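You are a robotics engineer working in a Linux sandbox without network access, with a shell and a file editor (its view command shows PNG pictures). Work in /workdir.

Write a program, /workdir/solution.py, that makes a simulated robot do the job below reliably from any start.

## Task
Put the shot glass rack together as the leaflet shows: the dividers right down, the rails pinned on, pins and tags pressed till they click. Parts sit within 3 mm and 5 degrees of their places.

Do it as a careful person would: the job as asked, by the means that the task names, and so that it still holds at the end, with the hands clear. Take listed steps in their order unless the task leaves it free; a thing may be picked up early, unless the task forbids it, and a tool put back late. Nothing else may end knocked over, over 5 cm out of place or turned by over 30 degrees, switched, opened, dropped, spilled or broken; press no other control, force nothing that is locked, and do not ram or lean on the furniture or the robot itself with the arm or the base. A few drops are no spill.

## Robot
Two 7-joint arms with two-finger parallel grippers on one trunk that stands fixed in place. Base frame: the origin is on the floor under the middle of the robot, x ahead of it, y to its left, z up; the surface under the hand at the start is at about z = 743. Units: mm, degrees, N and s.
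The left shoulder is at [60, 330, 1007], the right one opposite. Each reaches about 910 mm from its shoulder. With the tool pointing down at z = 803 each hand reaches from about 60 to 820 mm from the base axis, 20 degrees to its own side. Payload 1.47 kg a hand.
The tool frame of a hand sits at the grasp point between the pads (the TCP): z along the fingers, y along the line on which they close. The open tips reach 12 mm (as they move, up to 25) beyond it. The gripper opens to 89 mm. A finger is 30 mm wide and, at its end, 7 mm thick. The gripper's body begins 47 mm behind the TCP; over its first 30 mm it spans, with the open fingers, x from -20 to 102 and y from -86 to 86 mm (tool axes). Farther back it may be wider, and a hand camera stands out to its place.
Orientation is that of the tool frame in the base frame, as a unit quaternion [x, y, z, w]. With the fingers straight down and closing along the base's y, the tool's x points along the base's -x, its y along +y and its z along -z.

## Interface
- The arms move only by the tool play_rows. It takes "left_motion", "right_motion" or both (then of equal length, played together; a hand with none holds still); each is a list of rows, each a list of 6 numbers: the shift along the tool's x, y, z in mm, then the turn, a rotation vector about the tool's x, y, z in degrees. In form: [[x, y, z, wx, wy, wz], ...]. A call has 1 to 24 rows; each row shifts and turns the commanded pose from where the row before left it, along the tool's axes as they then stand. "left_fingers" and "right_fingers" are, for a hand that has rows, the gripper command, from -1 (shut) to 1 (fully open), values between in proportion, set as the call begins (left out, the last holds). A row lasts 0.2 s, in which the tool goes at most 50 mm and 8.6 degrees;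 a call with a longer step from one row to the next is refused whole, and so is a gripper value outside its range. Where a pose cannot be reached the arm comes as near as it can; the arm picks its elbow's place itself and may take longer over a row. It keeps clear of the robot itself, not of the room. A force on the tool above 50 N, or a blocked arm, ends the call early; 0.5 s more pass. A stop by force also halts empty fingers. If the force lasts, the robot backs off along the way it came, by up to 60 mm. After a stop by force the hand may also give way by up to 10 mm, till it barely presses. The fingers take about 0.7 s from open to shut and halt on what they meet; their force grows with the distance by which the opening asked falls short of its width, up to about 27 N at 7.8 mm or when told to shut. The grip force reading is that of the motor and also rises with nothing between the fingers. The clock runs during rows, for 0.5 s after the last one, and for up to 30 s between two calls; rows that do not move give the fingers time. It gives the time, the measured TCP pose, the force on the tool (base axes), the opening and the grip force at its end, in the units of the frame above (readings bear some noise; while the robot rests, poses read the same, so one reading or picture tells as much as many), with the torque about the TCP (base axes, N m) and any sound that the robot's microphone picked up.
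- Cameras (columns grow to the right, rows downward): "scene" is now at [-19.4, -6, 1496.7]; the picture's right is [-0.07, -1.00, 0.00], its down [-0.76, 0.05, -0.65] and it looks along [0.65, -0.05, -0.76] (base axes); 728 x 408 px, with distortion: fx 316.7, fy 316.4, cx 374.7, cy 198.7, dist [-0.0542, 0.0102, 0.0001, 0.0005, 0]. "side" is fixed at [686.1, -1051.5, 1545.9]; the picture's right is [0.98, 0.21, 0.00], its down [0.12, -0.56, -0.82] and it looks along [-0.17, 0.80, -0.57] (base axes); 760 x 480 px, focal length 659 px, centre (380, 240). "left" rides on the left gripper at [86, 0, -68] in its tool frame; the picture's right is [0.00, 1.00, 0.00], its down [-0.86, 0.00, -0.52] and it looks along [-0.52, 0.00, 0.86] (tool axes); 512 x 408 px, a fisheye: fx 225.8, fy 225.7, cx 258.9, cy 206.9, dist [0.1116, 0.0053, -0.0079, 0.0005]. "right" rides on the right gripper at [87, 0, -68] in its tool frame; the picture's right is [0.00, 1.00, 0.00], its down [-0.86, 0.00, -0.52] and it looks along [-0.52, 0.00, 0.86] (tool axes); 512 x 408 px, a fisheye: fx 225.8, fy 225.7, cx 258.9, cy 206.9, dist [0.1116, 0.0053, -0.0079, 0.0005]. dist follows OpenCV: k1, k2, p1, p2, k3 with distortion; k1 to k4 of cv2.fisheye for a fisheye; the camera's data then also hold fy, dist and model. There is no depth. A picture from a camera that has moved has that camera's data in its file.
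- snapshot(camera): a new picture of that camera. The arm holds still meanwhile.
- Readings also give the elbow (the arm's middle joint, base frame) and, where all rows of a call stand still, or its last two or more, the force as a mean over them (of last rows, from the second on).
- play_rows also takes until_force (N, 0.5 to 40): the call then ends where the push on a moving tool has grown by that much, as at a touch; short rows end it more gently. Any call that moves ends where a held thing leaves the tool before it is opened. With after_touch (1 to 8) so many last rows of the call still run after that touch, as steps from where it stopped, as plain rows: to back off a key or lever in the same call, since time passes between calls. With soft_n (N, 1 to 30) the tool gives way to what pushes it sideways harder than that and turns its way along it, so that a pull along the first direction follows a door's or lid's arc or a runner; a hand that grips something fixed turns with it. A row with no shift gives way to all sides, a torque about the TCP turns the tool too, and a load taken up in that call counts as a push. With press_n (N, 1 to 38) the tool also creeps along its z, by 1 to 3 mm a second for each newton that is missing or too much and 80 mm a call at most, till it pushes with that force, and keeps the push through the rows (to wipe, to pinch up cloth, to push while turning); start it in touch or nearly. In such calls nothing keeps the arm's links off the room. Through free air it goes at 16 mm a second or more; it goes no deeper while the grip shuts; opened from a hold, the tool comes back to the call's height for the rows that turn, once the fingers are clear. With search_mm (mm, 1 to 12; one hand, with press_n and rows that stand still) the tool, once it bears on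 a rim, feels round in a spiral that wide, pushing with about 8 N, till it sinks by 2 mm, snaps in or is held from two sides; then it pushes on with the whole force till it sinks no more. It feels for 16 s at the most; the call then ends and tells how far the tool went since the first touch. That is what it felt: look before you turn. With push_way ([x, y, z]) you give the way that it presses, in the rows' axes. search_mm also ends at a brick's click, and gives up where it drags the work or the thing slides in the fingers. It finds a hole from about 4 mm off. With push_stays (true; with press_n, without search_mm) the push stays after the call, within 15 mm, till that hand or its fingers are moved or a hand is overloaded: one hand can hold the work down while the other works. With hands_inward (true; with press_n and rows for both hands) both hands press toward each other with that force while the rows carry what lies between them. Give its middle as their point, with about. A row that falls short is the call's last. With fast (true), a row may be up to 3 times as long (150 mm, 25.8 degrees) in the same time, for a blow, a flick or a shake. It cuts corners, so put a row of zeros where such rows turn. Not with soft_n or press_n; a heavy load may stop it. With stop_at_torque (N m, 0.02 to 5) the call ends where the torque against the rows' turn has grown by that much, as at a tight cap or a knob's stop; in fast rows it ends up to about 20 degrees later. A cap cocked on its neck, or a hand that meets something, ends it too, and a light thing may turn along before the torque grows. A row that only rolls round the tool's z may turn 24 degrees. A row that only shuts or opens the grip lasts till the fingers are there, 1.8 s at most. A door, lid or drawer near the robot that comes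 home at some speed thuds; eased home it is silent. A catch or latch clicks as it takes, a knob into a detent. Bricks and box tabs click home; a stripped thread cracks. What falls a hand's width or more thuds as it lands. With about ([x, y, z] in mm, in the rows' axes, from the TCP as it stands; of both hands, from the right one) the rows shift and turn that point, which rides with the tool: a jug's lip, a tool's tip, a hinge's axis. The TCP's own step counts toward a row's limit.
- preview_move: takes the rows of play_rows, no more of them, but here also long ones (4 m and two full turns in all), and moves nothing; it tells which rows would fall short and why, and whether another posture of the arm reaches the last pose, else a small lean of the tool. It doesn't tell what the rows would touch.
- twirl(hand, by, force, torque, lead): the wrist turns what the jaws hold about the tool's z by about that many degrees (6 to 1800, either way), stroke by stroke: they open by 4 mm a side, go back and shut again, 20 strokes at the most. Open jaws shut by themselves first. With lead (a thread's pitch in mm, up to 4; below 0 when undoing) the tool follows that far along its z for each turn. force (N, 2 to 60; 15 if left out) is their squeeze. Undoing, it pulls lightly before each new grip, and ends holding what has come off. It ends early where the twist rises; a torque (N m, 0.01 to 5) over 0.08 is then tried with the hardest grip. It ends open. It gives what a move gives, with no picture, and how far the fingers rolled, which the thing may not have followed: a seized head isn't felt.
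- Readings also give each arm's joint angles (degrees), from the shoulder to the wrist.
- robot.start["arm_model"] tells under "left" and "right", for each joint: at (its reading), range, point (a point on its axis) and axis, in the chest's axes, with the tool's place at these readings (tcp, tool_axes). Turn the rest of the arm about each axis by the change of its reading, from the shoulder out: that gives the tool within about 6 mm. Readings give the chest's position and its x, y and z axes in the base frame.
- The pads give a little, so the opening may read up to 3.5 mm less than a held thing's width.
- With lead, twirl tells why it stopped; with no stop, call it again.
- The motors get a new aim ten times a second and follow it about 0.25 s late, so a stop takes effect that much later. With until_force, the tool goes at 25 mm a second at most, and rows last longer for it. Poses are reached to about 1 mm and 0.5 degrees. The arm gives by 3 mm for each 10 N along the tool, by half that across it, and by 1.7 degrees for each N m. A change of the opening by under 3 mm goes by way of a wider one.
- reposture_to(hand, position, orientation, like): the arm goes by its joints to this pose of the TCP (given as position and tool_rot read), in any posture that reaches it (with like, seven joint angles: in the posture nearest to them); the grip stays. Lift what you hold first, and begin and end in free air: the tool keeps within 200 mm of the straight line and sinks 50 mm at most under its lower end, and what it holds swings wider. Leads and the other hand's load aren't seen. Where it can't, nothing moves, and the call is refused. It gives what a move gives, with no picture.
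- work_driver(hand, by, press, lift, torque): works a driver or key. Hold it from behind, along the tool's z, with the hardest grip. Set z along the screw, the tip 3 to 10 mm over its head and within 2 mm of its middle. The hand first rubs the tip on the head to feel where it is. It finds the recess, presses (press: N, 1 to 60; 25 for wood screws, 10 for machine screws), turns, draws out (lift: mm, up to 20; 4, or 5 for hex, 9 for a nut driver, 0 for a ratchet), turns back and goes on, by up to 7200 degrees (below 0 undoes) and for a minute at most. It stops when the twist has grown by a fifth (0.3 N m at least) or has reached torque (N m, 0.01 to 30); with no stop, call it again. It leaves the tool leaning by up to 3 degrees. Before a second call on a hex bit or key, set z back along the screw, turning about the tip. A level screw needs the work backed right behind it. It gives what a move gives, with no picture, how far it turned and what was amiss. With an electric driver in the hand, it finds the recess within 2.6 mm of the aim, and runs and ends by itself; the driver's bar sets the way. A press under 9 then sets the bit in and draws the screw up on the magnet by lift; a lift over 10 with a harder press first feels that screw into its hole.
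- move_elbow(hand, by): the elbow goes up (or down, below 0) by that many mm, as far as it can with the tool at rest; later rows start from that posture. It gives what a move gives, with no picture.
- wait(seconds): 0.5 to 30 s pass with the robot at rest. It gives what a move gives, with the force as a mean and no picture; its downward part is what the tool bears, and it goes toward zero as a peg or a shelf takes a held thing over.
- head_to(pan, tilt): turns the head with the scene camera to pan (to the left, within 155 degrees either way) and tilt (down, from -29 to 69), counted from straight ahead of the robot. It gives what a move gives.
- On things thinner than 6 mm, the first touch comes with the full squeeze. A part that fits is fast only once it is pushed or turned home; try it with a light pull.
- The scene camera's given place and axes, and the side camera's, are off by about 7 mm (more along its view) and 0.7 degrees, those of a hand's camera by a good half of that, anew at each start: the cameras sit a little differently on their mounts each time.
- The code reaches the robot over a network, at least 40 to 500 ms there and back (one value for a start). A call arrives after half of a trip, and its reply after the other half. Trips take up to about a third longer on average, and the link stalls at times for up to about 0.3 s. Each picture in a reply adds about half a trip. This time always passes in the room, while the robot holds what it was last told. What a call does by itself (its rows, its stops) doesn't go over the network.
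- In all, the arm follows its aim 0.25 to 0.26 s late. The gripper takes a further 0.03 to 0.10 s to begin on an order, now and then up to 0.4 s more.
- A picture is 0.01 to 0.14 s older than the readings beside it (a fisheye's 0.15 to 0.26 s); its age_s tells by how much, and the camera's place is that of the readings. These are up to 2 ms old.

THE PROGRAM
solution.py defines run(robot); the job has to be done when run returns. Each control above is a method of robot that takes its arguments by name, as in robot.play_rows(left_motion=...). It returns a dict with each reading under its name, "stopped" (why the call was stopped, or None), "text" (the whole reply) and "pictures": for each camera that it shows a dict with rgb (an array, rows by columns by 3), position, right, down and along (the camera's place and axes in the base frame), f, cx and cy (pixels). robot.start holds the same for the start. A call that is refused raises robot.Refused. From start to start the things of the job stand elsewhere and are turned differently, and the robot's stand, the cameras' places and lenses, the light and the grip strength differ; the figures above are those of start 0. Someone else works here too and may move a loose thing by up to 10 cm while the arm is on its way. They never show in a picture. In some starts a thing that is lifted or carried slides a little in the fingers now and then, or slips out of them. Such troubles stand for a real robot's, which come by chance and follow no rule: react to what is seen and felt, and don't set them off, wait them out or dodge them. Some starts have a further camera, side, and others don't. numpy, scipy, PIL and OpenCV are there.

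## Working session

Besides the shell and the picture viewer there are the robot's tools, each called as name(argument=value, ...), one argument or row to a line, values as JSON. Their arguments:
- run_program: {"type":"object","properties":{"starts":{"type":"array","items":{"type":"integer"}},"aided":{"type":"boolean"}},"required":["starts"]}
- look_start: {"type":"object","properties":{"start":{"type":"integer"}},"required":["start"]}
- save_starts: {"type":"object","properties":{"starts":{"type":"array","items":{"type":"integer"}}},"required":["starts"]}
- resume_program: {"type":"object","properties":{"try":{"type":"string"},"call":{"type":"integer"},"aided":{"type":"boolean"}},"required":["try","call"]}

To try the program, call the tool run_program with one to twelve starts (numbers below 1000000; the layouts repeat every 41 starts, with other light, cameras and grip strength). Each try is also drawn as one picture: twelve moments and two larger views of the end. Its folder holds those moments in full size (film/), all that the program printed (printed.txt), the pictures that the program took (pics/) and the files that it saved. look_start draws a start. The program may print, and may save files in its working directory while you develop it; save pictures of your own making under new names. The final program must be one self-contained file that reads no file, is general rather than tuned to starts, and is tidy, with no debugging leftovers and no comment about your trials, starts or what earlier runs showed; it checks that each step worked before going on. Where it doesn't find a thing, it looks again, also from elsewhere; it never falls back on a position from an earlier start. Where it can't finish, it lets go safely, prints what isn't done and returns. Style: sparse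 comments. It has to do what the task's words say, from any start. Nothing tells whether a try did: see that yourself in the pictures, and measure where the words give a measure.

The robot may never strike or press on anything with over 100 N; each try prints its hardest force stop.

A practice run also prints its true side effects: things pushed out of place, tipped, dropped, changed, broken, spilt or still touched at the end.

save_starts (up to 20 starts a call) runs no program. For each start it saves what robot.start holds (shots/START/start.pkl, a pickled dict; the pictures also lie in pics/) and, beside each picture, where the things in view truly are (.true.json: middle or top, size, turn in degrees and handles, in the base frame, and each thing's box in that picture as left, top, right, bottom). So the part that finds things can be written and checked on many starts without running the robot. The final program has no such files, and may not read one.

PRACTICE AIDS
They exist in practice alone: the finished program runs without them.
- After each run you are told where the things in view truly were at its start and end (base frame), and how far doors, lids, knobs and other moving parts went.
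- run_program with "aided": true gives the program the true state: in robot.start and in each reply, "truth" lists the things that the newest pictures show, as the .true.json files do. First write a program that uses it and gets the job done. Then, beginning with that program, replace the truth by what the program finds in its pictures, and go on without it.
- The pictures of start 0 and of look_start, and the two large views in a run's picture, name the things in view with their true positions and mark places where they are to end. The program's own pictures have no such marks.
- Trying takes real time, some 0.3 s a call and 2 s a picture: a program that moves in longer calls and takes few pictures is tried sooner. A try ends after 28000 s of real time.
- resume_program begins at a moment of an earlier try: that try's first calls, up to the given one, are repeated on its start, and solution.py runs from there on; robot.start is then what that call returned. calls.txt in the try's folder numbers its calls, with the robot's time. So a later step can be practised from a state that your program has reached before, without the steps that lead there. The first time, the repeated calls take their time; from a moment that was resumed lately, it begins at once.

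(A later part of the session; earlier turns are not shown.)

```bash
cd /workdir && cat src/e_arms.py src/f_plans.py
```

```text
STILL = [[0.0] * 6]
BACK = 55.0
TRAVEL_HEIGHTS = (880.0, 930.0, 1000.0)
PARKED_JOINTS = [42.0, -37.0, -48.0, 136.0, -28.0, 73.0, -101.0]


def shoulder(hand):
    return vec(60, 330 * SIDE[hand], 1007)


def toward_shoulder(hand, pose):
    """The flange's place, and the way from it to the wrist joint (tool axes)."""
    flange = pose(vec(0, 0, -247))
    return flange, unit((shoulder(hand) - flange) @ pose.R * vec(1, 1, 0))


def spare_reach(hand, pose):
    flange, way = toward_shoulder(hand, pose)
    return 640 - np.linalg.norm(flange + 76 * pose.R @ way - shoulder(hand))


def wrist_roll(hand, pose):
    """About where the last joint stands at this pose; it ends near 175 degrees either way."""
    return wrap(SIDE[hand] * heading(-toward_shoulder(hand, pose)[1]) - 5)


def strain(hand, pose):
    """How awkward a pose is for the arm; infinite out of reach."""
    spare = spare_reach(hand, pose)
    if spare < 0 or spare > 470:
        return np.inf
    return max(0, abs(wrist_roll(hand, pose)) - 140) / 20 + max(0, 25 - spare) / 25


def within_reach(hand, pose, spare=12):
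    for _ in range(3):
        inward = unit(at_height(shoulder(hand) - pose(vec(0, 0, -247)), 0))
        pose = pose.shifted(inward * max(0, spare - spare_reach(hand, pose)))
    return pose


def viewpoint(target, yaw, distance, pitch=0.0):
    R = down(yaw, pitch)
    return Pose(target - R @ (CAMERA_AT + distance * CAMERA_WAY), R)


def outlook(hand, target, yaw, distance):
    """A pose to see the target from, leaning outward as far as the reach asks."""
    sideways = unit(np.cross(target - shoulder(hand), Z))
    for lean in range(0, 50, 6):
        R = turn(sideways, lean) @ down(yaw)
        pose = Pose(target - R @ (CAMERA_AT + distance * CAMERA_WAY), R)
        if spare_reach(hand, pose) > 20:
            break
    return within_reach(hand, pose)


def lean_and_yaw(R):
    lean = turn_between(-Z, R[:, 2])
    return turn_vector(lean), heading(-(lean.T @ R)[:, 0])


def sweep(start, goal, step=46.0, rounds=0):
    """Poses a row apart from start to goal, turning the short way plus so many full rounds."""
    (lean, yaw), (last_lean, last_yaw) = lean_and_yaw(start.R), lean_and_yaw(goal.R)
    by = wrap(last_yaw - yaw) + 360 * rounds
    count = int(max(1, np.ceil(np.linalg.norm(goal.p - start.p) / step), abs(by) // 8.4))
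    while True:
        poses = [Pose(start.p + t * (goal.p - start.p),
                      Rotation.from_rotvec(lean + t * (last_lean - lean), degrees=True).as_matrix() @ down(yaw + t * by))
                 for t in np.linspace(0, 1, count + 1)]
        if np.linalg.norm(np.array(rows_along(poses))[:, 3:], axis=1).max() < 8.4:
            return poses[1:]
        count += 1


def rows_along(poses):
    return [a.offset_to(b).tolist() for a, b in zip(poses, poses[1:])]


class Arms:
    def __init__(self, robot):
        self.robot, self.reading = robot, robot.start
        self.cameras = {}
        self.held = dict.fromkeys(HANDS)
        self.dropped_at = []
        self.clicks = 0

    def pose(self, hand):
        return Pose(self.reading[hand + "_position"], Rotation.from_quat(self.reading[hand + "_tool_rot"]).as_matrix())

    def gap(self, hand):
        return self.reading[hand + "_finger_gap"]

    def loads(self):
        return [load.moved(self.pose(hand)) for hand, load in self.held.items() if load]

    def body(self, hand, gap=None):
        """Boxes of the hand and its load, in the tool frame."""
        return finger_boxes(gap or self.gap(hand)) + HAND_BODY + (self.held[hand].boxes() if self.held[hand] else [])

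    def boxes(self, hand):
        return [box.moved(self.pose(hand)) for box in self.body(hand)]

    def view_of(self, hand, picture):
        other = OTHER[hand]
        hiding = [box.moved(self.pose(hand)) for box in finger_boxes(self.gap(hand))]
        hiding += [box.moved(self.pose(other)) for box in finger_boxes(self.gap(other)) + HAND_BODY]
        if hand not in self.cameras:
            self.cameras[hand] = Camera(picture)
        return View(picture, self.cameras[hand], hiding)

    def look(self, hand):
        return self.view_of(hand, self.robot.snapshot(camera=hand)["pictures"][hand])

    def note(self, reading):
        self.reading = reading
        heard = str(reading.get("heard") or "")
        self.clicks += "snap" in heard or "click" in heard
        for hand, load in self.held.items():
            if load and self.gap(hand) < 1:
                self.held[hand] = None
                self.dropped_at.append(self.pose(hand)(load.pose.p))
                raise Setback(f"the {load.shape.name} slipped from the {hand} hand")

    def play(self, hand, rows, gap=None, **options):
        """Plays the rows; tells whether they ran to their end."""
        if gap is not None:
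            options[hand + "_fingers"] = float(np.clip(gap / 44.5 - 1, -1, 1))
        for first in range(0, len(rows), 24):
            self.note(self.robot.play_rows(**{hand + "_motion": rows[first:first + 24]}, **options))
            if self.reading["stopped"]:
                return False
        return True

    def grip(self, hand, gap):
        for _ in range(4):
            before = self.gap(hand)
            self.play(hand, STILL * 3, gap)
            if abs(self.gap(hand) - (gap or before)) < 1:
                return

    def let_go(self, hand, spare=14):
        self.held[hand] = None
        self.grip(hand, self.gap(hand) + spare)

    def move(self, hand, goal, step=46.0, **options):
        start = self.pose(hand)
        return self.play(hand, rows_along([start] + sweep(start, goal, step)) + STILL * 2, **options)

    def feel(self, hand, goal, force, step):
        """Goes straight on till the push has grown by force; tells whether it got to the goal untouched."""
        start = self.pose(hand)
        return self.play(hand, rows_along([start] + sweep(start, goal, step)) + STILL, until_force=force)

    def grope(self, hand, force):
        """Feels round on a rim till the load sinks in, and pushes it on."""
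        self.play(hand, STILL * 2, press_n=force, search_mm=3.5, push_way=(-Z @ self.pose(hand).R).tolist())

    def withdraw(self, hand, by=BACK):
        self.move(hand, self.pose(hand).nudged(-by * np.eye(6)[2]), 15)

    def near(self, hand, goal, mm, degrees):
        error = self.pose(hand).offset_to(goal)
        return np.linalg.norm(error[:3]) < mm and np.linalg.norm(error[3:]) < degrees

    def settle(self, hand, goal, mm=1.0):
        """Corrects the pose till the finger tips, or the load, are within mm of their places across the tool."""
        load = self.held[hand]
        points = load.pose(load.shape.corners) if load else vec((-15, 0, 20), (15, 0, 20))
        for _ in range(5):
            error = np.abs(goal.local(self.pose(hand)(points)) - points).max(0)
            if (np.hypot(*error[:2]) < mm and error[2] < 2) or not self.move(hand, goal, 12):
                break
        if not self.near(hand, goal, 3, 1.5):
            raise Setback(f"the {hand} hand does not get to its place")

    def reaches(self, hand, poses):
        kept = poses[::-1][::-(-len(poses) // 23)][::-1]
        rows = rows_along([self.pose(hand)] + kept)
        try:
            return "fall short" not in self.robot.preview_move(**{hand + "_motion": rows})["text"]
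        except self.robot.Refused:
            return False

    def routes(self, hand, goal):
        """For each way to turn the wrist, routes from the shortest to the highest, and the room they need."""
        start = self.pose(hand)
        (_, yaw), (_, last_yaw) = lean_and_yaw(start.R), lean_and_yaw(goal.R)
        by = wrap(last_yaw - yaw)
        roll = self.reading[hand + "_joint angles"][6] + SIDE[hand] * by

        def over(height, rounds, *hub):
            ends = [within_reach(hand, Pose(at_height(end.p, max(height, end.p[2])), end.R)) for end in (start, goal)]
            stops = [ends[0]] + [Pose(p, end.R) for p in hub for end in ends] + [ends[1]]
            legs = [sweep(a, b, rounds=rounds * (i == len(hub))) for i, (a, b) in enumerate(zip(stops, stops[1:]))]
            return sweep(start, ends[0]) + sum(legs, []) + sweep(ends[1], goal, 30), 18

        for rounds in sorted((0, -int(np.sign(by))), key=lambda rounds: abs(roll + SIDE[hand] * 360 * rounds)):
            if abs(roll + SIDE[hand] * 360 * rounds) < 235:
                yield [(sweep(start, goal, rounds=rounds), 25)] + [over(height, rounds) for height in TRAVEL_HEIGHTS]
                yield [over(TRAVEL_HEIGHTS[-1], rounds, vec(470, 280 * SIDE[hand], TRAVEL_HEIGHTS[-1]))]

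    def route(self, hand, goal, then, obstacles, gap):
        points = skin_of(self.body(hand, max(gap or 0, self.gap(hand))), 18)
        obstacles = obstacles + self.boxes(OTHER[hand])
        at_start, at_goal = clearance(self.pose(hand)(points), obstacles), clearance(goal(points), obstacles)
        if at_goal < 4:
            return None
        for routes in self.routes(hand, goal):
            clear = (poses for poses, room in routes
                     if all(clearance(pose(points), obstacles) > min(room, at_start - 2, at_goal - 2) for pose in poses))
            poses = next(clear, None)
            if poses and self.reaches(hand, poses + then):
                return poses
        return None

    def park(self, hand, obstacles):
        goal = Pose(vec(400, 430 * SIDE[hand], 980), down(70 * SIDE[hand]))
        if self.near(hand, goal, 15, 4):
            return
        try:
            self.travel(hand, [[goal]], obstacles, make_room=False)
        except NoWay:
            self.move(hand, within_reach(hand, Pose(at_height(self.pose(hand).p, 1000), self.pose(hand).R)))
            self.note(self.robot.reposture_to(hand=hand, position=goal.p.tolist(), like=PARKED_JOINTS,
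                                              orientation=Rotation.from_matrix(goal.R).as_quat().tolist()))

    def travel(self, hand, options, obstacles, gap=None, make_room=True):
        """Goes to the first pose of the first option whose poses are all in reach; gives that option's index."""
        if self.reading[hand + "_elbow"][2] < 1150:
            with contextlib.suppress(self.robot.Refused):
                self.note(self.robot.move_elbow(hand=hand, by=200))
        for parked in (None, OTHER[hand], hand)[:3 if make_room else 1]:
            if parked:
                self.park(parked, obstacles)
            for index, (goal, *then) in enumerate(options):
                poses = self.route(hand, goal, then, obstacles, gap)
                if poses:
                    if not self.play(hand, rows_along([self.pose(hand)] + poses) + STILL * 3, gap):
                        raise Setback(f"the {hand} hand was stopped on its way: {self.reading['stopped']}")
                    if self.near(hand, goal, 15, 4):
                        return index
        raise NoWay(f"the {hand} hand finds no way to where it is needed")


FIT, PASS, MOVE = 0.0, 3.0, 7.0


def tool_axes(ahead, closing):
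    return np.array([np.cross(closing, ahead), closing, ahead], float).T


class Grip:
    """A way to hold a thing, in its own axes: where the tips go, the way the fingers point and close.

    It serves to FIT the thing, to PASS it to the other hand, or only to MOVE it to a better place.
    The tips may stay higher by slack and come down to air above the ground; the fingers may lean by leeway.
    """

    def __init__(self, use, tips, ahead, closing, width, cost=0.0, slack=2.0, air=1.2, leeway=47):
        self.use, self.tips, self.ahead, self.closing = use, vec(*tips), ahead, closing
        self.width, self.cost, self.slack, self.air, self.leeway = width, cost, slack, air, leeway


def plate_grips(on_top, across):
    return ([Grip(FIT, (x, 0, 7), -Z, Y, 3, x / 60) for x in on_top]
            + [Grip(PASS, (x, 0, -7), Z, Y, 3) for x in on_top]
            + [Grip(PASS, (x, 2, 0), Y, Z, 54, slack=3, air=-0.5) for x in across])


def end_grips():
    """Pinches of a pin from head to tip, for where it lies along a wall."""
    for skew, aside in itertools.product(range(-24, 25, 6), range(-12, 13, 2)):
        R, tip = turn(X, skew), PIN_H * np.sin(np.radians(skew))
        if abs(aside - tip) < 13.5 and abs(aside + tip) < 16 and (abs(aside) > 5 or not aside):
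            cost = 1 + abs(skew) / 20 + (abs(aside - tip) / 10) ** 3
            yield Grip(MOVE, 7 * X + aside * R @ Y, X, R @ Z, 37, cost, 3.5, 0.5, 14)


GRIPS = {
    LONG: plate_grips((0, 30, 60, 90), (-30, 30)),
    SHORT: plate_grips((0, 60), (0, -60, 60)),
    RAIL: [Grip(FIT, (x, 0, -2), -Z, Y, 19, x / 60) for x in (0, 45, 95)] + [Grip(PASS, (30, 4, 0), Y, Z, 12)],
    PIN: [Grip(FIT, (0, 0, 9), -Z, Y, 18, leeway=8), Grip(PASS, (0, 0, 0), Z, Y, 8, 1)]
    + [Grip(PASS, (6, 0, z), X, Y, 8, cost, 8) for z, cost in ((-13.5, 0), (-17, 0.7), (-21, 2.5))]
    + [Grip(MOVE, (6, 0, z), X, Y, 18, 0, 3.5) for z in (12, 22)] + list(end_grips()),
    TAG: [Grip(FIT, (0, 0, 1), -Z, Y, 10), Grip(FIT, (0, 0, 7.5), -Z, Y, 10, 2.5, leeway=16),
          Grip(FIT, (0, 0, 4), -Z, X, 30, 2), Grip(PASS, (0, 0, 0), Z, Y, 10),
          Grip(PASS, (0, 4, -14), Y, X, 30, 0, 3.5), Grip(PASS, (5, 0, -14), X, Y, 10),
          Grip(MOVE, (0, 4, 0), Y, X, 30, 0, 5.5), Grip(MOVE, (0, 4, 0), Y, Z, 25, 0, 5.5)],
    RACK: [Grip(FIT, (RACK_L - WALL / 2, 0, 30), -Z, X, WALL)],
}


def symmetries(shape):
    turns = [turn(Z, by) for by in range(0, 360, 30 if shape is PIN else 180)]
    return [Pose(R=R) for R in turns + ([R @ turn(X, 180) for R in turns] if shape is RAIL else [])]


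@functools.cache
def hand_skin(gap):
    boxes = finger_boxes(gap)
    return np.concatenate([skin_of(boxes[0::4] + boxes[1::4], 4.5), skin_of(boxes[2::4] + boxes[3::4], 11),
                           skin_of(HAND_BODY, 20)])


def tightness(room):
    return np.inf if room < -1.5 else 4 * np.exp(-room / 2.5)


class Hold:
    """A planned grasp: the thing as it will lie in the fingers, and the tool's pose and opening."""

    def __init__(self, hand, thing, load, use, width, pose, cost, touches=False):
        self.hand, self.thing, self.load, self.use = hand, thing, load, use
        self.width, self.pose, self.cost, self.touches = width, pose, cost, touches
        self.gap = self.aside = None


def grasp_poses(pose, grip, ground):
    """Tool poses for the grip on a thing at this pose, what they cost, and whether the tips go down to the ground."""
    closing, ahead = pose.R @ grip.closing, pose.R @ grip.ahead
    if grip.use == MOVE and abs(closing[2]) < 0.4:
        closing = unit(at_height(closing, 0))
    plumb = unit(closing * closing[2] - Z)
    ways = [turn(closing, lean) @ plumb for lean in (0, -15, 15, -30, 30, -45, 45)]
    for way in ways + [ahead] * int(grip.use != MOVE and angle(ahead, plumb) > 3):
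        off, lean = angle(way, ahead), angle(way, -Z)
        if off > grip.leeway or lean > 50:
            continue
        R, tips = tool_axes(way, closing), pose(grip.tips)
        rim = vec(*itertools.product(range(-15, 16, 5), (-grip.width / 2 - 12, grip.width / 2 + 12), [0])) @ R.T

        def too_low(tips):
            return (ground(tips + rim) + grip.air - (tips + rim)[:, 2]).max()

        if too_low(tips) > 0 and abs(R[2, 0]) > 0.2 and grip.use == MOVE and grip.leeway > 20:
            tips = tips + R[:, 0] * np.clip(too_low(tips) / R[2, 0], -9, 9)
        short = too_low(tips)
        if short < grip.slack:
            tool = Pose(tips + max(short, 0) * Z - tip_reach(grip.width) * way, R)
            cost = off / 25 + lean / 30 + max(short, 0) / 5
            yield from ((tool @ Pose(R=turn(Z, by)), cost, short > -1) for by in (0, 180))


def holds_on(thing, hands, ground):
    """All grasps of a lying thing that these hands reach. Small things may be left to swivel into the jaws."""
    shape, pose, sames = thing.shape, thing.pose, symmetries(thing.shape)
    if shape is PIN and abs(pose.R[2, 2]) < 0.8:
        pose, sames = Pose(pose.p, tool_axes(pose.R[:, 2], unit(np.cross(Z, pose.R[:, 2])))), sames[::6]
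    for swivel in (0, -22, 22) if shape is TAG else (0,):
        swivelled = Thing(shape, Pose(pose.p, turn(Z, swivel) @ pose.R))
        for grip, same in itertools.product(GRIPS[shape], sames):
            use = MOVE if swivel else grip.use
            for (tool, cost, touches), hand in itertools.product(grasp_poses(swivelled.pose @ same, grip, ground), hands):
                cost += use + grip.cost + abs(swivel) / 10 + strain(hand, tool)
                if np.isfinite(cost):
                    yield Hold(hand, thing, swivelled.moved(tool.inverse()), use, grip.width, tool, cost, touches)


def open_for(hold, boxes):
    """Chooses the opening, and a sidestep to come down clear of a wall; gives the cost of the hand's tightness."""
    if hold.thing.shape is PIN and hold.use == PASS:
        x, _, z = hold.load.pose(np.outer(np.arange(-13, 7), Z)).T
        between_pads = (np.abs(x) < 14) & (z < tip_reach(hold.width) - 1.5)
        if between_pads.sum() < 6 or clearance(hand_skin(hold.width), hold.load.boxes()) < -1.2:
            return np.inf
    near = [box for box in boxes if box.distance(hold.pose.p) < 260]
    own, options = hold.thing.boxes() * (hold.thing.shape is not RACK), [(np.inf, 0, 0)]
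    for spare, narrowness in ((16, 0), (10, 0.5), (5, 2)):
        points = hand_skin(hold.width + spare)
        there = clearance(hold.pose(points), near)
        for aside in (0, -3.5, 3.5)[:3 * (there > -1.5) if there < 3 else 1]:
            room = min(clearance(hold.pose(points + vec(aside, 0, -back)), near) for back in (0, 25))
            cost = narrowness + tightness(room) + (aside != 0) * (0.5 + max(0, -there))
            options.append((cost + 3 * (clearance(hold.pose(points + aside * X), own) < 0.5), hold.width + spare, aside))
        if min(options)[0] < 1:
            break
    cost, hold.gap, hold.aside = min(options)
    return cost


def seats(hand, load, place, gap, boxes):
    """Costs and tool poses that bring the load to this place, the best first."""
    found = []
    for same in symmetries(load.shape):
        tool = place @ same @ load.pose.inverse()
        if tool.R[2, 2] < -0.65:
            cost = strain(hand, tool) + strain(hand, tool.shifted(80 * Z)) + abs(wrist_roll(hand, tool)) / 300
            if np.isfinite(cost):
                found.append((cost + tightness(clearance(tool(hand_skin(gap)), boxes)) / 2, same))
    return sorted([seat for seat in found if np.isfinite(seat[0])], key=lambda seat: seat[0])


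def takings(load, gap):
    """Grasps to fit it with, for the other hand, of a load in a tool frame: cost, width and tool pose."""
    giver = finger_boxes(gap) + HAND_BODY
    for grip, same, by in itertools.product(GRIPS[load.shape], symmetries(load.shape), (0, 180)):
        if grip.use == FIT and not (load.shape is PIN and by):
            tips = grip.tips + (load.shape is TAG) * vec(0, 0, 4 - grip.tips[2])
            taker = load.pose @ same @ Pose(tips - tip_reach(grip.width) * grip.ahead,
                                            tool_axes(grip.ahead, grip.closing) @ turn(Z, by))
            points = hand_skin(grip.width + 14)
            room = min(clearance(taker(points), giver), clearance(taker(points[points[:, 2] < -25]), giver) - 8)
            if room > 1:
                yield grip.cost + tightness(room), grip.width, taker


def meetings(hand, load, gap, place, boxes):
    """Where to pass a load on: cost, the giver's pose, the taker's grip width and its pose in the giver's frame."""
    found = []
    points = np.r_[skin_of(load.boxes() + HAND_BODY, 40)]
    for cost, width, taker in takings(load, gap):
        facing = turn_between(unit(Z - taker.R[:, 2]), -SIDE[hand] * Y)
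        middle = facing @ (Z + taker.R[:, 2])
        plumb = np.degrees(np.arctan2(middle[0], -middle[2]))
        for spin, yaw in itertools.product(range(-180, 180, 30), (0, -25, 25)):
            R = turn(Z, yaw) @ turn(Y, plumb + spin) @ facing
            leans = angle(R[:, 2], -Z), angle(R @ taker.R[:, 2], -Z)
            giver = Pose(place - R @ load.pose.p + 2.8 * max(0, max(leans) - 45) * Z, R)
            if max(leans) < 100:
                found.append((cost + sum(leans) / 60 + abs(yaw) / 50 + strain(hand, giver)
                              + strain(OTHER[hand], giver @ taker), giver, width, taker))
    for cost, giver, width, taker in sorted(found, key=lambda meeting: meeting[0]):
        if np.isfinite(cost) and min(clearance(giver(points), boxes),
                                     clearance((giver @ taker)(skin_of(HAND_BODY, 40)), boxes)) > 20:
            yield cost, giver, width, taker


def arm_line(hand, tool):
    return np.linspace(shoulder(hand), tool(vec(0, 0, -270)), 12)


def vantages(hand, now, points, hiding, other):
    """Poses, the best first, from which the hand sees the points from another side than the other hand."""
    found, target = [], points.mean(0)
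    seen_from = unit(at_height(other(CAMERA_AT) - target, 0))
    poses = [viewpoint(target, yaw, distance, pitch) for yaw in range(0, 360, 20)
             for distance, pitch in ((215, 25), (245, 32), (270, 20))]
    for pose in [now] * int(angle(target - now(CAMERA_AT), now.R @ CAMERA_WAY) < 35) + poses:
        eye = pose(CAMERA_AT)
        arms_apart = np.linalg.norm(arm_line(hand, pose)[:, None] - arm_line(OTHER[hand], other), axis=-1).min()
        cost = (strain(hand, pose) + 3 * abs(unit(at_height(eye - target, 0)) @ seen_from) ** 2
                + np.linalg.norm(eye - target) / 60 + max(0, 260 - arms_apart) / 25 + 0.7 * (pose is not now)
                + max(0, angle(target - eye, pose.R @ CAMERA_WAY) - 12) / 8
                + 5 * np.mean(np.any([box.hides(eye, points, -0.3) for box in hiding], axis=0)))
        if np.isfinite(cost):
            found.append((cost, pose))
    return [pose for _, pose in sorted(found, key=lambda vantage: vantage[0])]
```

```bash
cd /workdir && cat src/g_bench.py tools/hooks.py tools/debug.py tools/lib.py tools/t_plan.py tools/t_load.py tools/truth.py tools/build.sh; nproc
```

```text
class Slot:
    """A place in the rack, how deep its part goes in, and the force that seats it."""

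    def __init__(self, shape, place, yaw, depth, force):
        self.shape, self.pose, self.depth, self.force = shape, flat(place, yaw), depth, force
        self.done = False


def slots():
    """In the leaflet's order."""
    return ([Slot(LONG, (0, y, FLOOR + PLATE_H), 0, 55, 10) for y in (-30, 30)]
            + [Slot(SHORT, (x, 0, FLOOR + PLATE_H), 90, 55, 10) for x in (0, -60, 60)]
            + [Slot(RAIL, (0, y, RACK_H + RAIL_H), 0, 0, 3) for y in (-POST_Y, POST_Y)]
            + [Slot(PIN, (x, y, RACK_H + 2 * RAIL_H - 6.5), 0, 25, 18) for y in (-POST_Y, POST_Y) for x in (-POST_X, POST_X)]
            + [Slot(TAG, (x, 0, RACK_H - 2.5), 90, 15, 5) for x in (WALL / 2 - RACK_L, RACK_L - WALL / 2)])


# Where each kind of part is sought first, from the mat's middle, and how far round that.
AREAS = {LONG: ((0, 200), (160, 170)), SHORT: ((0, 250), (160, 170)), RAIL: ((0, -190), (200, 160)),
         PIN: ((-80, -270), (300, 240)), TAG: ((130, -300), (230, 180))}
RESTING = (4, 4, 0.7, 1, 1, 6)


class Bench:
    """What lies where, kept up to date with the hands' cameras."""

    def __init__(self, arms):
        self.arms, self.slots = arms, slots()
        self.mat = self.rack = None
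        self.things = []

    def loose(self, shape):
        return [thing for thing in self.things if thing.shape is shape]

    def placed(self, slot):
        return Thing(slot.shape, self.rack.pose @ slot.pose)

    def fitted(self):
        return [self.placed(slot) for slot in self.slots if slot.done]

    def standing(self, without=None):
        """Boxes of all that stands above the bench and the mat."""
        things = [thing for thing in self.things if thing is not without] + self.fitted()
        return [box for box in self.mat.boxes() if box.corners()[:, 2].max() > MAT_Z + 2] + boxes_of(things)

    def obstacles(self):
        if self.mat is None:
            return [Box.span((200, 1000), (-900, 900), (600, 815)), Box(Pose((887, 20, 871), turn(Y, 36)), (4, 900, 166))]
        return self.standing() + [BENCH.moved(Pose((0, 0, MAT_Z - BENCH_Z)))]

    def ground(self, points):
        x, y, _ = np.abs(self.mat.pose.local(points)).T
        return np.where((x < MAT_X + 1.5) & ((y < MAT_Y + 1.5) | (y > 420)), MAT_Z, BENCH_Z)

    def look_from(self, hand, poses):
        self.arms.travel(hand, [[pose] for pose in poses], self.obstacles(), None if self.arms.held[hand] else 89)
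        return self.arms.look(hand)

    def look_at(self, hand, target, yaw, distance):
        poses = [outlook(hand, target, yaw * SIDE[hand] + by, distance + more) for by, more in ((0, 0), (25, 30), (-25, 30))]
        return self.look_from(hand, poses)

    def look_round(self, place, distance=220):
        free = [hand for hand in HANDS if not self.arms.held[hand]] or HANDS
        hand = min(free, key=lambda hand: np.linalg.norm(place - shoulder(hand)))
        views = []
        for yaw in (160, 75, -10):
            with contextlib.suppress(Setback):
                views.append(self.look_at(hand, at_height(place, MAT_Z + 15), yaw, distance))
        if len(views) < 2:
            raise Setback("no good view of the bench")
        return views

    def survey_rack(self):
        """Finds the rack and the mat, and checks the cameras on the rack's mesh."""
        overview = [self.look_from(hand, [Pose(vec(400, y * SIDE[hand], 1010), down()) for y in (210, 260)]) for hand in HANDS]
        centre, views, rack = meshes(overview, vec(630, 30, 0), (200, 250)), [], None
        for hand in HANDS:
            self.arms.park(OTHER[hand], self.obstacles())
            for yaw, distance, aside in ((0, 215, 45), (90, 190, -45), (170, 215, -50), (235, 205, 45)):
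                target = at_height(centre, MAT_Z + 32) + aside * level(SIDE[hand] * (yaw + 90))
                views.append(self.look_at(hand, target, yaw, distance))
                if rack is None:
                    centre = meshes(views[-1:], centre, (130, 130))
                    found = search(views[-1:], RACK, centre, (50, 50), floors=(MAT_Z - 4, MAT_Z, MAT_Z + 4))
                    if found and found[0].quality > 0.7:
                        rack, centre = found[0], found[0].pose.p
        if rack is None:
            raise Setback("the rack is not in sight")
        self.rack = Thing(RACK, calibrate(views, rack.pose))
        found = search(overview, MAT, at_height(self.rack.pose.p, 0), (130, 130), self.rack.boxes())
        if not found or found[0].quality < FAINT:
            raise Setback("the mat is not in sight")
        self.mat, self.things = found[0], [self.rack]

    def survey_parts(self):
        stations = {"right": ((130, -300, 170), (130, -300, 20), (0, -270, 90), (-130, -300, 170), (-130, -260, 10),
                              (-250, -150, 80)),
                    "left": ((0, 280, 220), (0, 190, 165), (0, 200, 90), (0, 210, 15), (0, 280, -35))}
        for hand, shapes in (("right", (RAIL, PIN, TAG)), ("left", (LONG, SHORT))):
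            views = []
            for x, y, yaw in stations[hand]:
                with contextlib.suppress(Setback):
                    views.append(self.look_at(hand, self.mat.pose((x, y, 15)), yaw, 240))
            if hand == "right":
                self.mat = fit(views, self.mat, self.rack.boxes())
            for shape in shapes:
                centre, half = AREAS[shape]
                self.take_stock(views, shape, self.mat.pose((*centre, 0)), half)

    def take_stock(self, views, shape, centre, half, least=FAINT, on_rack=False):
        """Renews what is known of this kind of part within half of centre."""
        self.things = [thing for thing in self.things
                       if thing.shape is not shape or (np.abs(thing.pose.p - centre)[:2] > half).any()]
        known = [thing for thing in self.things + self.fitted() + self.arms.loads() if thing.shape is shape]
        wanted = sum(slot.shape is shape for slot in self.slots) - len(known)
        floors = (BENCH_Z + 1.5, MAT_Z + 2) if shape in (PIN, TAG) else (MAT_Z - 1,)
        if on_rack:
            floors += (BENCH_Z + RACK_H, BENCH_Z + RACK_H + 2 * RAIL_H)
        if wanted > 0 and views:
            found = search(views, shape, centre, half, self.standing() + boxes_of(self.arms.loads()), floors, wanted, known)
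            self.things += [thing for thing in found if thing.quality > least]

    def seek(self, shape, place):
        views = self.look_round(place, 220 if shape in (PIN, TAG) else 250)
        self.take_stock(views, shape, place, (140, 140), CLEAR, np.linalg.norm((place - self.rack.pose.p)[:2]) < 220)

    def hunt(self, shape):
        """Looks for a missing part: where one fell, where such parts lie, then all over the bench."""
        grid = [(x, y, 0) for x in (-260, -60, 130) for y in (-380, -140, 100, 340)]
        grid.sort(key=lambda place: np.linalg.norm(np.subtract(place[:2], AREAS[shape][0])))
        places = self.arms.dropped_at[::-1] + [self.mat.pose((*AREAS[shape][0], 0))] + list(self.mat.pose(grid))
        self.arms.dropped_at = []
        for place in places:
            with contextlib.suppress(Setback):
                self.seek(shape, place)
            if self.loose(shape):
                return
        raise Unfinished(f"no {shape.name} is to be found")

    def locate_rack(self, views):
        """Fits the rack as built so far; seeks it anew if it has been moved."""
        hiding = boxes_of(self.fitted() + self.arms.loads())
        shape = copy.copy(RACK)
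        for slot in self.slots:
            if slot.done and slot.shape in (LONG, SHORT):
                marks = slot.shape.marks @ slot.pose.R.T
                marks[:, 0] += slot.pose.p
                shape.marks = np.concatenate([shape.marks, marks])
        rack = refit(views, Thing(shape, self.rack.pose), hiding, (3, 3, 0.3, 0.1, 0.1, 2), self.rack.pose)
        if rack.quality < 0.5:
            raise RackMoved("the rack is not where it was")
        self.rack.pose = rack.pose

    def seek_rack(self):
        views = self.look_round(self.rack.pose.p, 250)
        found = search(views, RACK, self.rack.pose.p, (130, 130), floors=(BENCH_Z, MAT_Z))
        if not found or found[0].quality < FAINT:
            raise Setback("the rack is not in sight")
        pose = found[0].pose
        self.rack.pose = pose @ Pose(R=turn(Z, 180 * (pose.R[:, 0] @ self.rack.pose.R[:, 0] < 0)))

    def recheck(self, thing, view):
        """Corrects a lying thing's pose; tells how far that moves any corner."""
        found = refit([view], thing, self.standing(thing) + boxes_of(self.arms.loads()), RESTING, Pose(thing.pose.p))
        if found.quality < CLEAR:
            return np.inf
        moved = np.linalg.norm(found.pose(thing.shape.corners) - thing.pose(thing.shape.corners), axis=1).max()
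        thing.pose, thing.quality = found.pose, found.quality
        return moved

    def misplacement(self, slot, views):
        """The part at a slot as the views show it, and its offset from its place (mm, degrees)."""
        others = [self.placed(other) for other in self.slots if other.done and other is not slot]
        place = self.placed(slot)
        spread = (0.2, 0.5, 2, 0.5, 1, 0.3) if slot.shape in (LONG, SHORT) else (2, 2, 2, 1.5, 1.5, 1.5)
        found = refit(views, place, boxes_of(others + [self.rack]), spread, place.pose)
        return found, place.pose.offset_to(found.pose)

# ---- development hooks ----
def _P(P): return (P.p, P.R)
def _true(th):
    T = globals().get('_truth') or []
    n = {'rack': 'shot glass rack', 'rail': 'top rail', 'pin': 'push pin', 'tag': 'rack tag'}.get(th.shape.name, th.shape.name)
    c = [t for t in T if t['name'] == n]
    if not c: return ''
    p = th.pose.p + (30 * Z if n == 'shot glass rack' else 0)
    t = min(c, key=lambda t: np.linalg.norm(p - t['centre']))
    return '| err %s y%d t%d' % (np.round(p - t['centre']), t['yaw'], t['tilt'])
def _th(t): return '%s q%.2f %s %s' % (t.shape.name, t.quality, fmt(t.pose), _true(t))
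def _install():
    import inspect
    G = globals(); out = open('fits.pkl', 'wb')
    def after(cls, name, f):
        old = getattr(cls, name)
        def new(self, *a, **k):
            r = old(self, *a, **k); f(self, r, *a, **k); return r
        setattr(cls, name, new)
    def before(cls, name, f):
        old = getattr(cls, name)
        def new(self, *a, **k):
            f(self, *a, **k); return old(self, *a, **k)
        setattr(cls, name, new)
    def look(self, hand):
        r = self.robot.snapshot(camera=hand); v = self.view_of(hand, r['pictures'][hand]); v.n = LOG.n; v.hand = hand
        G['_truth'] = (r.get('truth') or []); return v
    Arms.look = look
    def pack(views): return [(v.n, v.hand, _P(v.camera.mount), v.camera.cast, [(_P(b.pose), b.half) for b in v.grippers]) for v in views]
    old_refit, old_search, old_cal = refit, search, calibrate
    def _refit(views, thing, boxes, spread, axes, *more):
        t = _time.process_time(); r = old_refit(views, thing, boxes, spread, axes, *more)
        _pickle.dump(dict(kind='refit', n=LOG.n, views=pack(views), shape=thing.shape.name, marks=thing.shape.marks, pose=_P(thing.pose), boxes=[(_P(b.pose), b.half) for b in boxes], spread=spread, axes=axes.R, pivot=axes.p, result=[(_P(r.pose), r.quality)]), out); out.flush()
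        d = axes.offset_to(r.pose @ thing.pose.inverse() @ axes)
        DBG('   ', inspect.stack()[1].function, _th(r), 'moved', d, '%.0fs' % (_time.process_time() - t)); return r
    def _search(views, shape, centre, half, boxes=(), floors=(MAT_Z,), count=1, known=()):
        t = _time.process_time(); r = old_search(views, shape, centre, half, boxes, floors, count, known)
        _pickle.dump(dict(kind='search', n=LOG.n, views=pack(views), shape=shape.name, centre=centre, half=half, boxes=[(_P(b.pose), b.half) for b in boxes], floors=floors, count=count, known=[_P(k.pose) for k in known], result=[(_P(x.pose), x.quality) for x in r]), out); out.flush()
        DBG('  search', shape.name, count, '%.0fs' % (_time.process_time() - t))
        for x in r: DBG('     ', _th(x))
        return r
    def _cal(views, rack):
        r = old_cal(views, rack); DBG('calibrated', fmt(r), [Pose().offset_to(c.mount) for c in {v.camera: 0 for v in views}]); return r
    G.update(refit=_refit, search=_search, calibrate=_cal, print=lambda *a, **k: (DBG('PRINT', *a), _print(*a, **k)))
    after(Job, 'choose', lambda s, h, *a: DBG(' choose', h.thing.shape.name, h.thing.pose.p, h.hand, {FIT: 'FIT', PASS: 'PASS', MOVE: 'MOVE'}[h.use], 'w', h.width, 'gap', h.gap, 'aside', h.aside, 'lean %.0f yaw %.0f cost %.1f' % (angle(h.pose.R[:, 2], -Z), lean_and_yaw(h.pose.R)[1], h.cost)))
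    before(Job, 'fill', lambda s, slot: DBG('FILL', s.bench.slots.index(slot), slot.shape.name))
    before(Job, 'pass_on', lambda s, h: DBG(' pass_on', h))
    before(Job, 'lay_aside', lambda s, h: DBG(' lay_aside', h))
    before(Job, 'press', lambda s, h, slot: DBG(' press', h))
    after(Job, 'pick', lambda s, r, h: DBG(' picked', r, 'gap', s.arms.gap(h.hand)))
    after(Job, 'watch', lambda s, r, h, p: DBG('  watch', {k: (s.arms.pose(k).p.round(), round(lean_and_yaw(s.arms.pose(k).R)[1])) for k in HANDS}))
    before(Arms, 'park', lambda s, h, o: DBG('  park', h))
    def felt(s, r, h, goal, force, step): DBG('    feel', h, r, 'rest', goal.p - s.pose(h).p, 'F', s.force(h) if hasattr(s, 'force') else s.reading[h + '_ft_force'])
    after(Arms, 'feel', felt)
_hooks = [_install]


# ---- development logger ----
import pickle as _pickle, time as _time, traceback as _tb, sys as _sys
np.set_printoptions(precision=1, suppress=True, linewidth=220)
_out = None
def _say(*a):
    global _out
    if _out is None: _out = open('debug.txt', 'w') if 'LOG' in globals() else _sys.stdout
    _print(*a, file=_out, flush=True)
_print = print
class _Log:
    def __init__(s, robot):
        s.r, s.Refused, s.start = robot, robot.Refused, robot.start
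        s.f = open('replies.pkl', 'wb'); s.n = 0; s.t0 = _time.time(); s.last = robot.start; s.pics = 0
        s.put('start', {}, robot.start)
    def put(s, name, args, reply):
        d = dict(reply)
        if d.get('pictures'):
            d['pictures'] = {k: {**v, 'rgb': cv2.imencode('.png', v['rgb'])[1]} for k, v in d['pictures'].items()}
        _pickle.dump((name, args, d), s.f); s.f.flush()
    def __getattr__(s, name):
        def call(**args):
            try: reply = getattr(s.r, name)(**args)
            except s.Refused as e:
                s.put(name, args, {'refused': str(e)}); _say('   . REFUSED', name, str(e)[:200]); raise
            s.n += 1; s.put(name, args, reply); s.pics += name == 'snapshot'
            if name == 'preview_move' and 'fall short' in reply['text']: _say('   . preview', reply['text'][:260].replace('\n', ' '))
            if 'left_position' in reply:
                s.last = reply
                if reply['stopped'] or reply.get('heard'):
                    h = 'left' if 'left_motion' in args else 'right'
                    _say('   . #%d' % s.n, h, reply[h + '_position'], 'F', reply[h + '_ft_force'], 'gap', reply[h + '_finger_gap'], (reply['stopped'] or '')[:90], reply.get('heard') or '')
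            return reply
        return call
def DBG(*a):
    L = globals().get('LOG')
    _say('[#%d p%d %.0fs]' % (L.n, L.pics, L.last['clock']) if L else '', *a)
def fmt(P): return '%s yaw %.1f tilt %.1f' % (np.round(P.p, 1), P.yaw, angle(P.R[:, 2], Z))
_run = run
def run(robot):
    global LOG
    LOG = _Log(robot)
    for _f in globals().get('_hooks', []): _f()
    try: _run(LOG)
    except Exception: _tb.print_exc(file=_sys.stdout)
    print('END calls %d pics %d clock %.0f real %.0f cpu %.0f' % (LOG.n, LOG.pics, LOG.last['clock'], _time.time() - LOG.t0, _time.process_time()))
import glob,pickle,sys,time,json
for _f in sorted(glob.glob('/workdir/src/*.py')): exec(compile(open(_f).read(),_f,'exec'))
np.set_printoptions(precision=1,suppress=True,linewidth=200)
def entries(run):
    run=run if run.startswith('/') else '/workdir/runs/'+run
    out=[]
    with open(run+'/replies.pkl','rb') as f:
        while True:
            try: out.append(pickle.load(f))
            except (EOFError,pickle.UnpicklingError): return out
def decode(d):
    d=dict(d)
    if d.get('pictures'): d['pictures']={k:{**v,'rgb':cv2.imdecode(v['rgb'],1)} for k,v in d['pictures'].items()}
    return d
class Fake:
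    class Refused(Exception): pass
    def __init__(s,start): s.start=start
def load(run,first=False):
    """arms, list of views (each with .truth, .n, .reading)"""
    E=entries(run); A=Arms(Fake(decode(E[0][2]))); V=[]; n=0
    if first:
        for h in HANDS: A.view_of(h,A.reading['pictures'][h])
    for name,args,d in E[1:]:
        n+='refused' not in d
        if 'left_position' in d: A.reading=d
        if name=='snapshot' and args['camera'] in HANDS:
            v=A.view_of(args['camera'],decode(d)['pictures'][args['camera']]); v.truth=d.get('truth'); v.n=n; v.reading=A.reading; V.append(v)
    return A,V
def alltruth(V):
    d={}
    for v in V:
        for t in v.truth or []: d[(t['name'],tuple(t['centre']))]=t
    return list(d.values())
def mkview(l,cams):
    A=Arms(Fake(l['state'])); A.cameras=cams
    return A.view_of(l['cam'],l['pic'])
def draw(v,things=(),k=1,boxes=(),crop=None,at=None,wire=()):
    im=cv2.resize(v.rgb,None,fx=k,fy=k,interpolation=cv2.INTER_CUBIC)[...,::-1].copy(); pts=[]
    for t in things:
        for e in edge_points(v,t,boxes):
            for q in e[2]:
                pts.append(q); cv2.circle(im,tuple(np.round(((q+.5)*k-.5)*8).astype(int)),8 if k>1 else 4,(255,0,255) if t.shape.colour!='red' else (0,255,0),-1,cv2.LINE_AA,3)
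    for b in wire:
        c=b.corners()
        for i in range(8):
            for j in (1,2,4):
                if not i&j:
                    l=c[i]+np.linspace(0,1,20)[:,None]*(c[i|j]-c[i]); q=(v.project(l)+.5)*k-.5
                    cv2.polylines(im,[np.round(q*8).astype(np.int32)],False,(0,255,255),1,cv2.LINE_AA,3)
    if at is not None: pts=[v.project(np.array(at,float))]
    if crop and pts:
        c=np.clip((np.mean(pts,0)*k).astype(int),0,np.array(im.shape[1::-1])-1); im=np.pad(im,((crop,crop),(crop,crop),(0,0)))[c[1]:c[1]+2*crop,c[0]:c[0]+2*crop]
    elif crop: im=im[:2*crop,:2*crop]*0
    return im
def tile(ims,cols,out='/workdir/view/a.png'):
    ims=[np.dstack([i]*3) if i.ndim==2 else i for i in ims]
    H=max(i.shape[0] for i in ims);W=max(i.shape[1] for i in ims)
    ims=[np.pad(np.clip(i,0,255).astype(np.uint8),((0,H-i.shape[0]),(0,W-i.shape[1]),(0,0))) for i in ims]
    while len(ims)%cols: ims.append(ims[0]*0)
    cv2.imwrite(out,np.vstack([np.hstack(ims[i:i+cols]) for i in range(0,len(ims),cols)]))
def fmt(P): return '%s yaw %.1f tilt %.1f'%(np.round(P.p,1),P.yaw,angle(P.R[:,2],Z))
SH={s.name:s for s in (MAT,RACK,LONG,SHORT,RAIL,PIN,TAG)}
def pictures(run):
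    out={}; n=0
    for name,args,d in entries(run)[1:]:
        n+='refused' not in d
        if name=='snapshot': out[n]=(d,args['camera'])
    return out
def fits(run):
    """records with rebuilt views"""
    P=pictures(run); out=[]; cache={}
    with open('/workdir/runs/'+run+'/fits.pkl','rb') as f:
        while True:
            try: r=pickle.load(f)
            except (EOFError,pickle.UnpicklingError): return out
            V=[]
            for n,h,mount,cast,g in r['views']:
                c=Camera.__new__(Camera); c.mount=Pose(*mount); c.cast=cast
                if n not in cache: cache[n]=decode(P[n][0])['pictures'][h]
                v=View(cache[n],c,[Box(Pose(*p),hf) for p,hf in g]); v.n=n; v.truth=P[n][0].get('truth'); V.append(v)
            r['views']=V; r['boxes']=[Box(Pose(*p),hf) for p,hf in r['boxes']]; sh=SH[r['shape']]
            if r['kind']=='refit' and sh is RACK: sh=copy.copy(RACK); sh.marks=r['marks']
            r['shape']=sh; r['result']=[Thing(sh,Pose(*p),q) for p,q in r['result']]
            if r['kind']=='refit': r['thing']=Thing(sh,Pose(*r['pose']))
            else: r['known']=[Thing(sh,Pose(*p)) for p in r['known']]
            out.append(r)
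def rerun(r):
    if r['kind']=='refit': return [refit(r['views'],r['thing'],r['boxes'],r['spread'],Pose(r.get('pivot',r['thing'].pose.p),r['axes']))]
    return search(r['views'],r['shape'],r['centre'],r['half'],r['boxes'],r['floors'],r['count'],r['known'])
def pickfit(F,n,name): return [r for r in F if r['n']==n and r['shape'].name.startswith(name)]
exec(open('/workdir/tools/lib.py').read())
sys.path.insert(0,'/workdir/tools'); from truth import truth,start
def true_thing(t):
    n=t['name']; p=t['centre']
    if n=='shot glass rack': return Thing(RACK,flat((p[0],p[1],p[2]-30),t['yaw']))
    if n=='push pin': return Thing(PIN,Pose(p,turn(Z,t['yaw'])@turn(X,t['tilt'])))
    if n=='rack tag': return Thing(TAG,Pose(p,turn(Z,t['yaw']+90)@turn(X,t['tilt'])))
    sh={'long divider':LONG,'short divider':SHORT,'top rail':RAIL}.get(n)
    if sh: return Thing(sh,Pose(p,turn(Z,t['yaw'])@turn(X,t['tilt'])))
def world(s):
    T=truth(s); J=Job(Fake(start(s))); B=J.bench
    B.things=[x for x in map(true_thing,T) if x]; B.rack=B.loose(RACK)[0]
    sd=sorted(B.loose(SHORT),key=lambda t:t.pose.p[1])
    B.mat=Thing(MAT,flat((round((np.median([t.pose.p[0] for t in sd])-619)/50)*50+619,sd[-1].pose.p[1]-319.5,743)))
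    return J
if __name__=='__main__':
  for s in (range(41) if sys.argv[1]=='all' else map(int,sys.argv[1].split(','))):
    J=world(s); B=J.bench; out=[]; t0=time.time()
    B.rack.pose=flat((B.mat.pose.p[0]-260,0,740),90)
    for slot in B.slots:
        further=lambda h:J.cost_to_fit(h,slot)
        try:
            h=J.choose(B.loose(slot.shape),HANDS,further); B.things.remove(h.thing)
            if h.cost>float(sys.argv[2]) or h.use==MOVE: out.append('%s@%d,%d %s %s w%d g%d a%d lean%d c%.1f'%(slot.shape.name[:5],*h.thing.pose.p[:2],h.hand[0],{FIT:'FIT',PASS:'PASS',MOVE:'MOVE'}[h.use],h.width,h.gap,h.aside,angle(h.pose.R[:,2],-Z),h.cost))
        except Setback as e: out.append('FAIL %s %s'%(slot.shape.name,[np.round(t.pose.p) for t in B.loose(slot.shape)]))
        slot.done=True
    print(s,'%.0fs'%(time.time()-t0),' | '.join(out),flush=True)
exec(open('/workdir/tools/lib.py').read())
def readings(run):
    out={}; n=0; E=entries(run); last=E[0][2]
    for name,args,d in E[1:]:
        n+='refused' not in d
        if 'left_position' in d: last=d
        out[n]=last
    return out
NAME={'pin':'push pin','tag':'rack tag'}
ims=[]
for run in sys.argv[1].split(','):
    R=readings(run)
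    for r in fits(run):
        if r['kind']=='refit' and r['shape'] in (PIN,TAG) and r['spread'][1] in (.6,.8):
            A=Arms(Fake(R[r['n']])); h=min(HANDS,key=lambda h:np.abs(A.pose(h).R-r['axes']).sum()); tool=A.pose(h)
            t0=time.time(); f=refit(r['views'],r['thing'],r['boxes']+[JAW_SHADOW.moved(tool)]*(A.gap(h)<12),{PIN: (2, 0.6, 1.5, 5, 5, 1), TAG: (2, 0.6, 1.5, 1, 3, 1)}[r['shape']],tool@Pose(18*Z),SURE)
            T=[t for v in r['views'] for t in v.truth or [] if t['name']==NAME[r['shape'].name]]
            t=min(T,key=lambda t:np.linalg.norm(r['thing'].pose.p-t['centre']))
            e=lambda th:'%s t%3.0f'%(np.round(th.pose.p-t['centre']),angle(th.pose.R[:,2],Z)-t['tilt'])
            print(run[-2:],r['n'],r['shape'].name,h[0],'g%.0f'%A.gap(h),'prior',e(r['thing']),'| old q%.2f'%r['result'][0].quality,e(r['result'][0]),'| new q%.2f'%f.quality,e(f),'%.0fs'%(time.time()-t0))
            if str(r['n']) in sys.argv[2:]: ims+=[draw(v,[x],k=3,crop=200,at=f.pose.p) for v in r['views'] for x in (r['thing'],f)]
if ims: tile(ims,4)
import json,glob,pickle
def truth(s):
    d={}
    for f in sorted(glob.glob(f'/workdir/shots/{s}/pics/*.true.json')):
        for t in json.load(open(f))['things']:
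            d[(t['name'],tuple(t['centre']))]=t
    return sorted(d.values(),key=lambda t:(t['name'],t['centre'][1]))
def start(s): return pickle.load(open(f'/workdir/shots/{s}/start.pkl','rb'))
#!/bin/bash
cd /workdir; cat src/*.py "$@" tools/hooks.py tools/debug.py > solution.py; python3 -m py_compile solution.py
2
```

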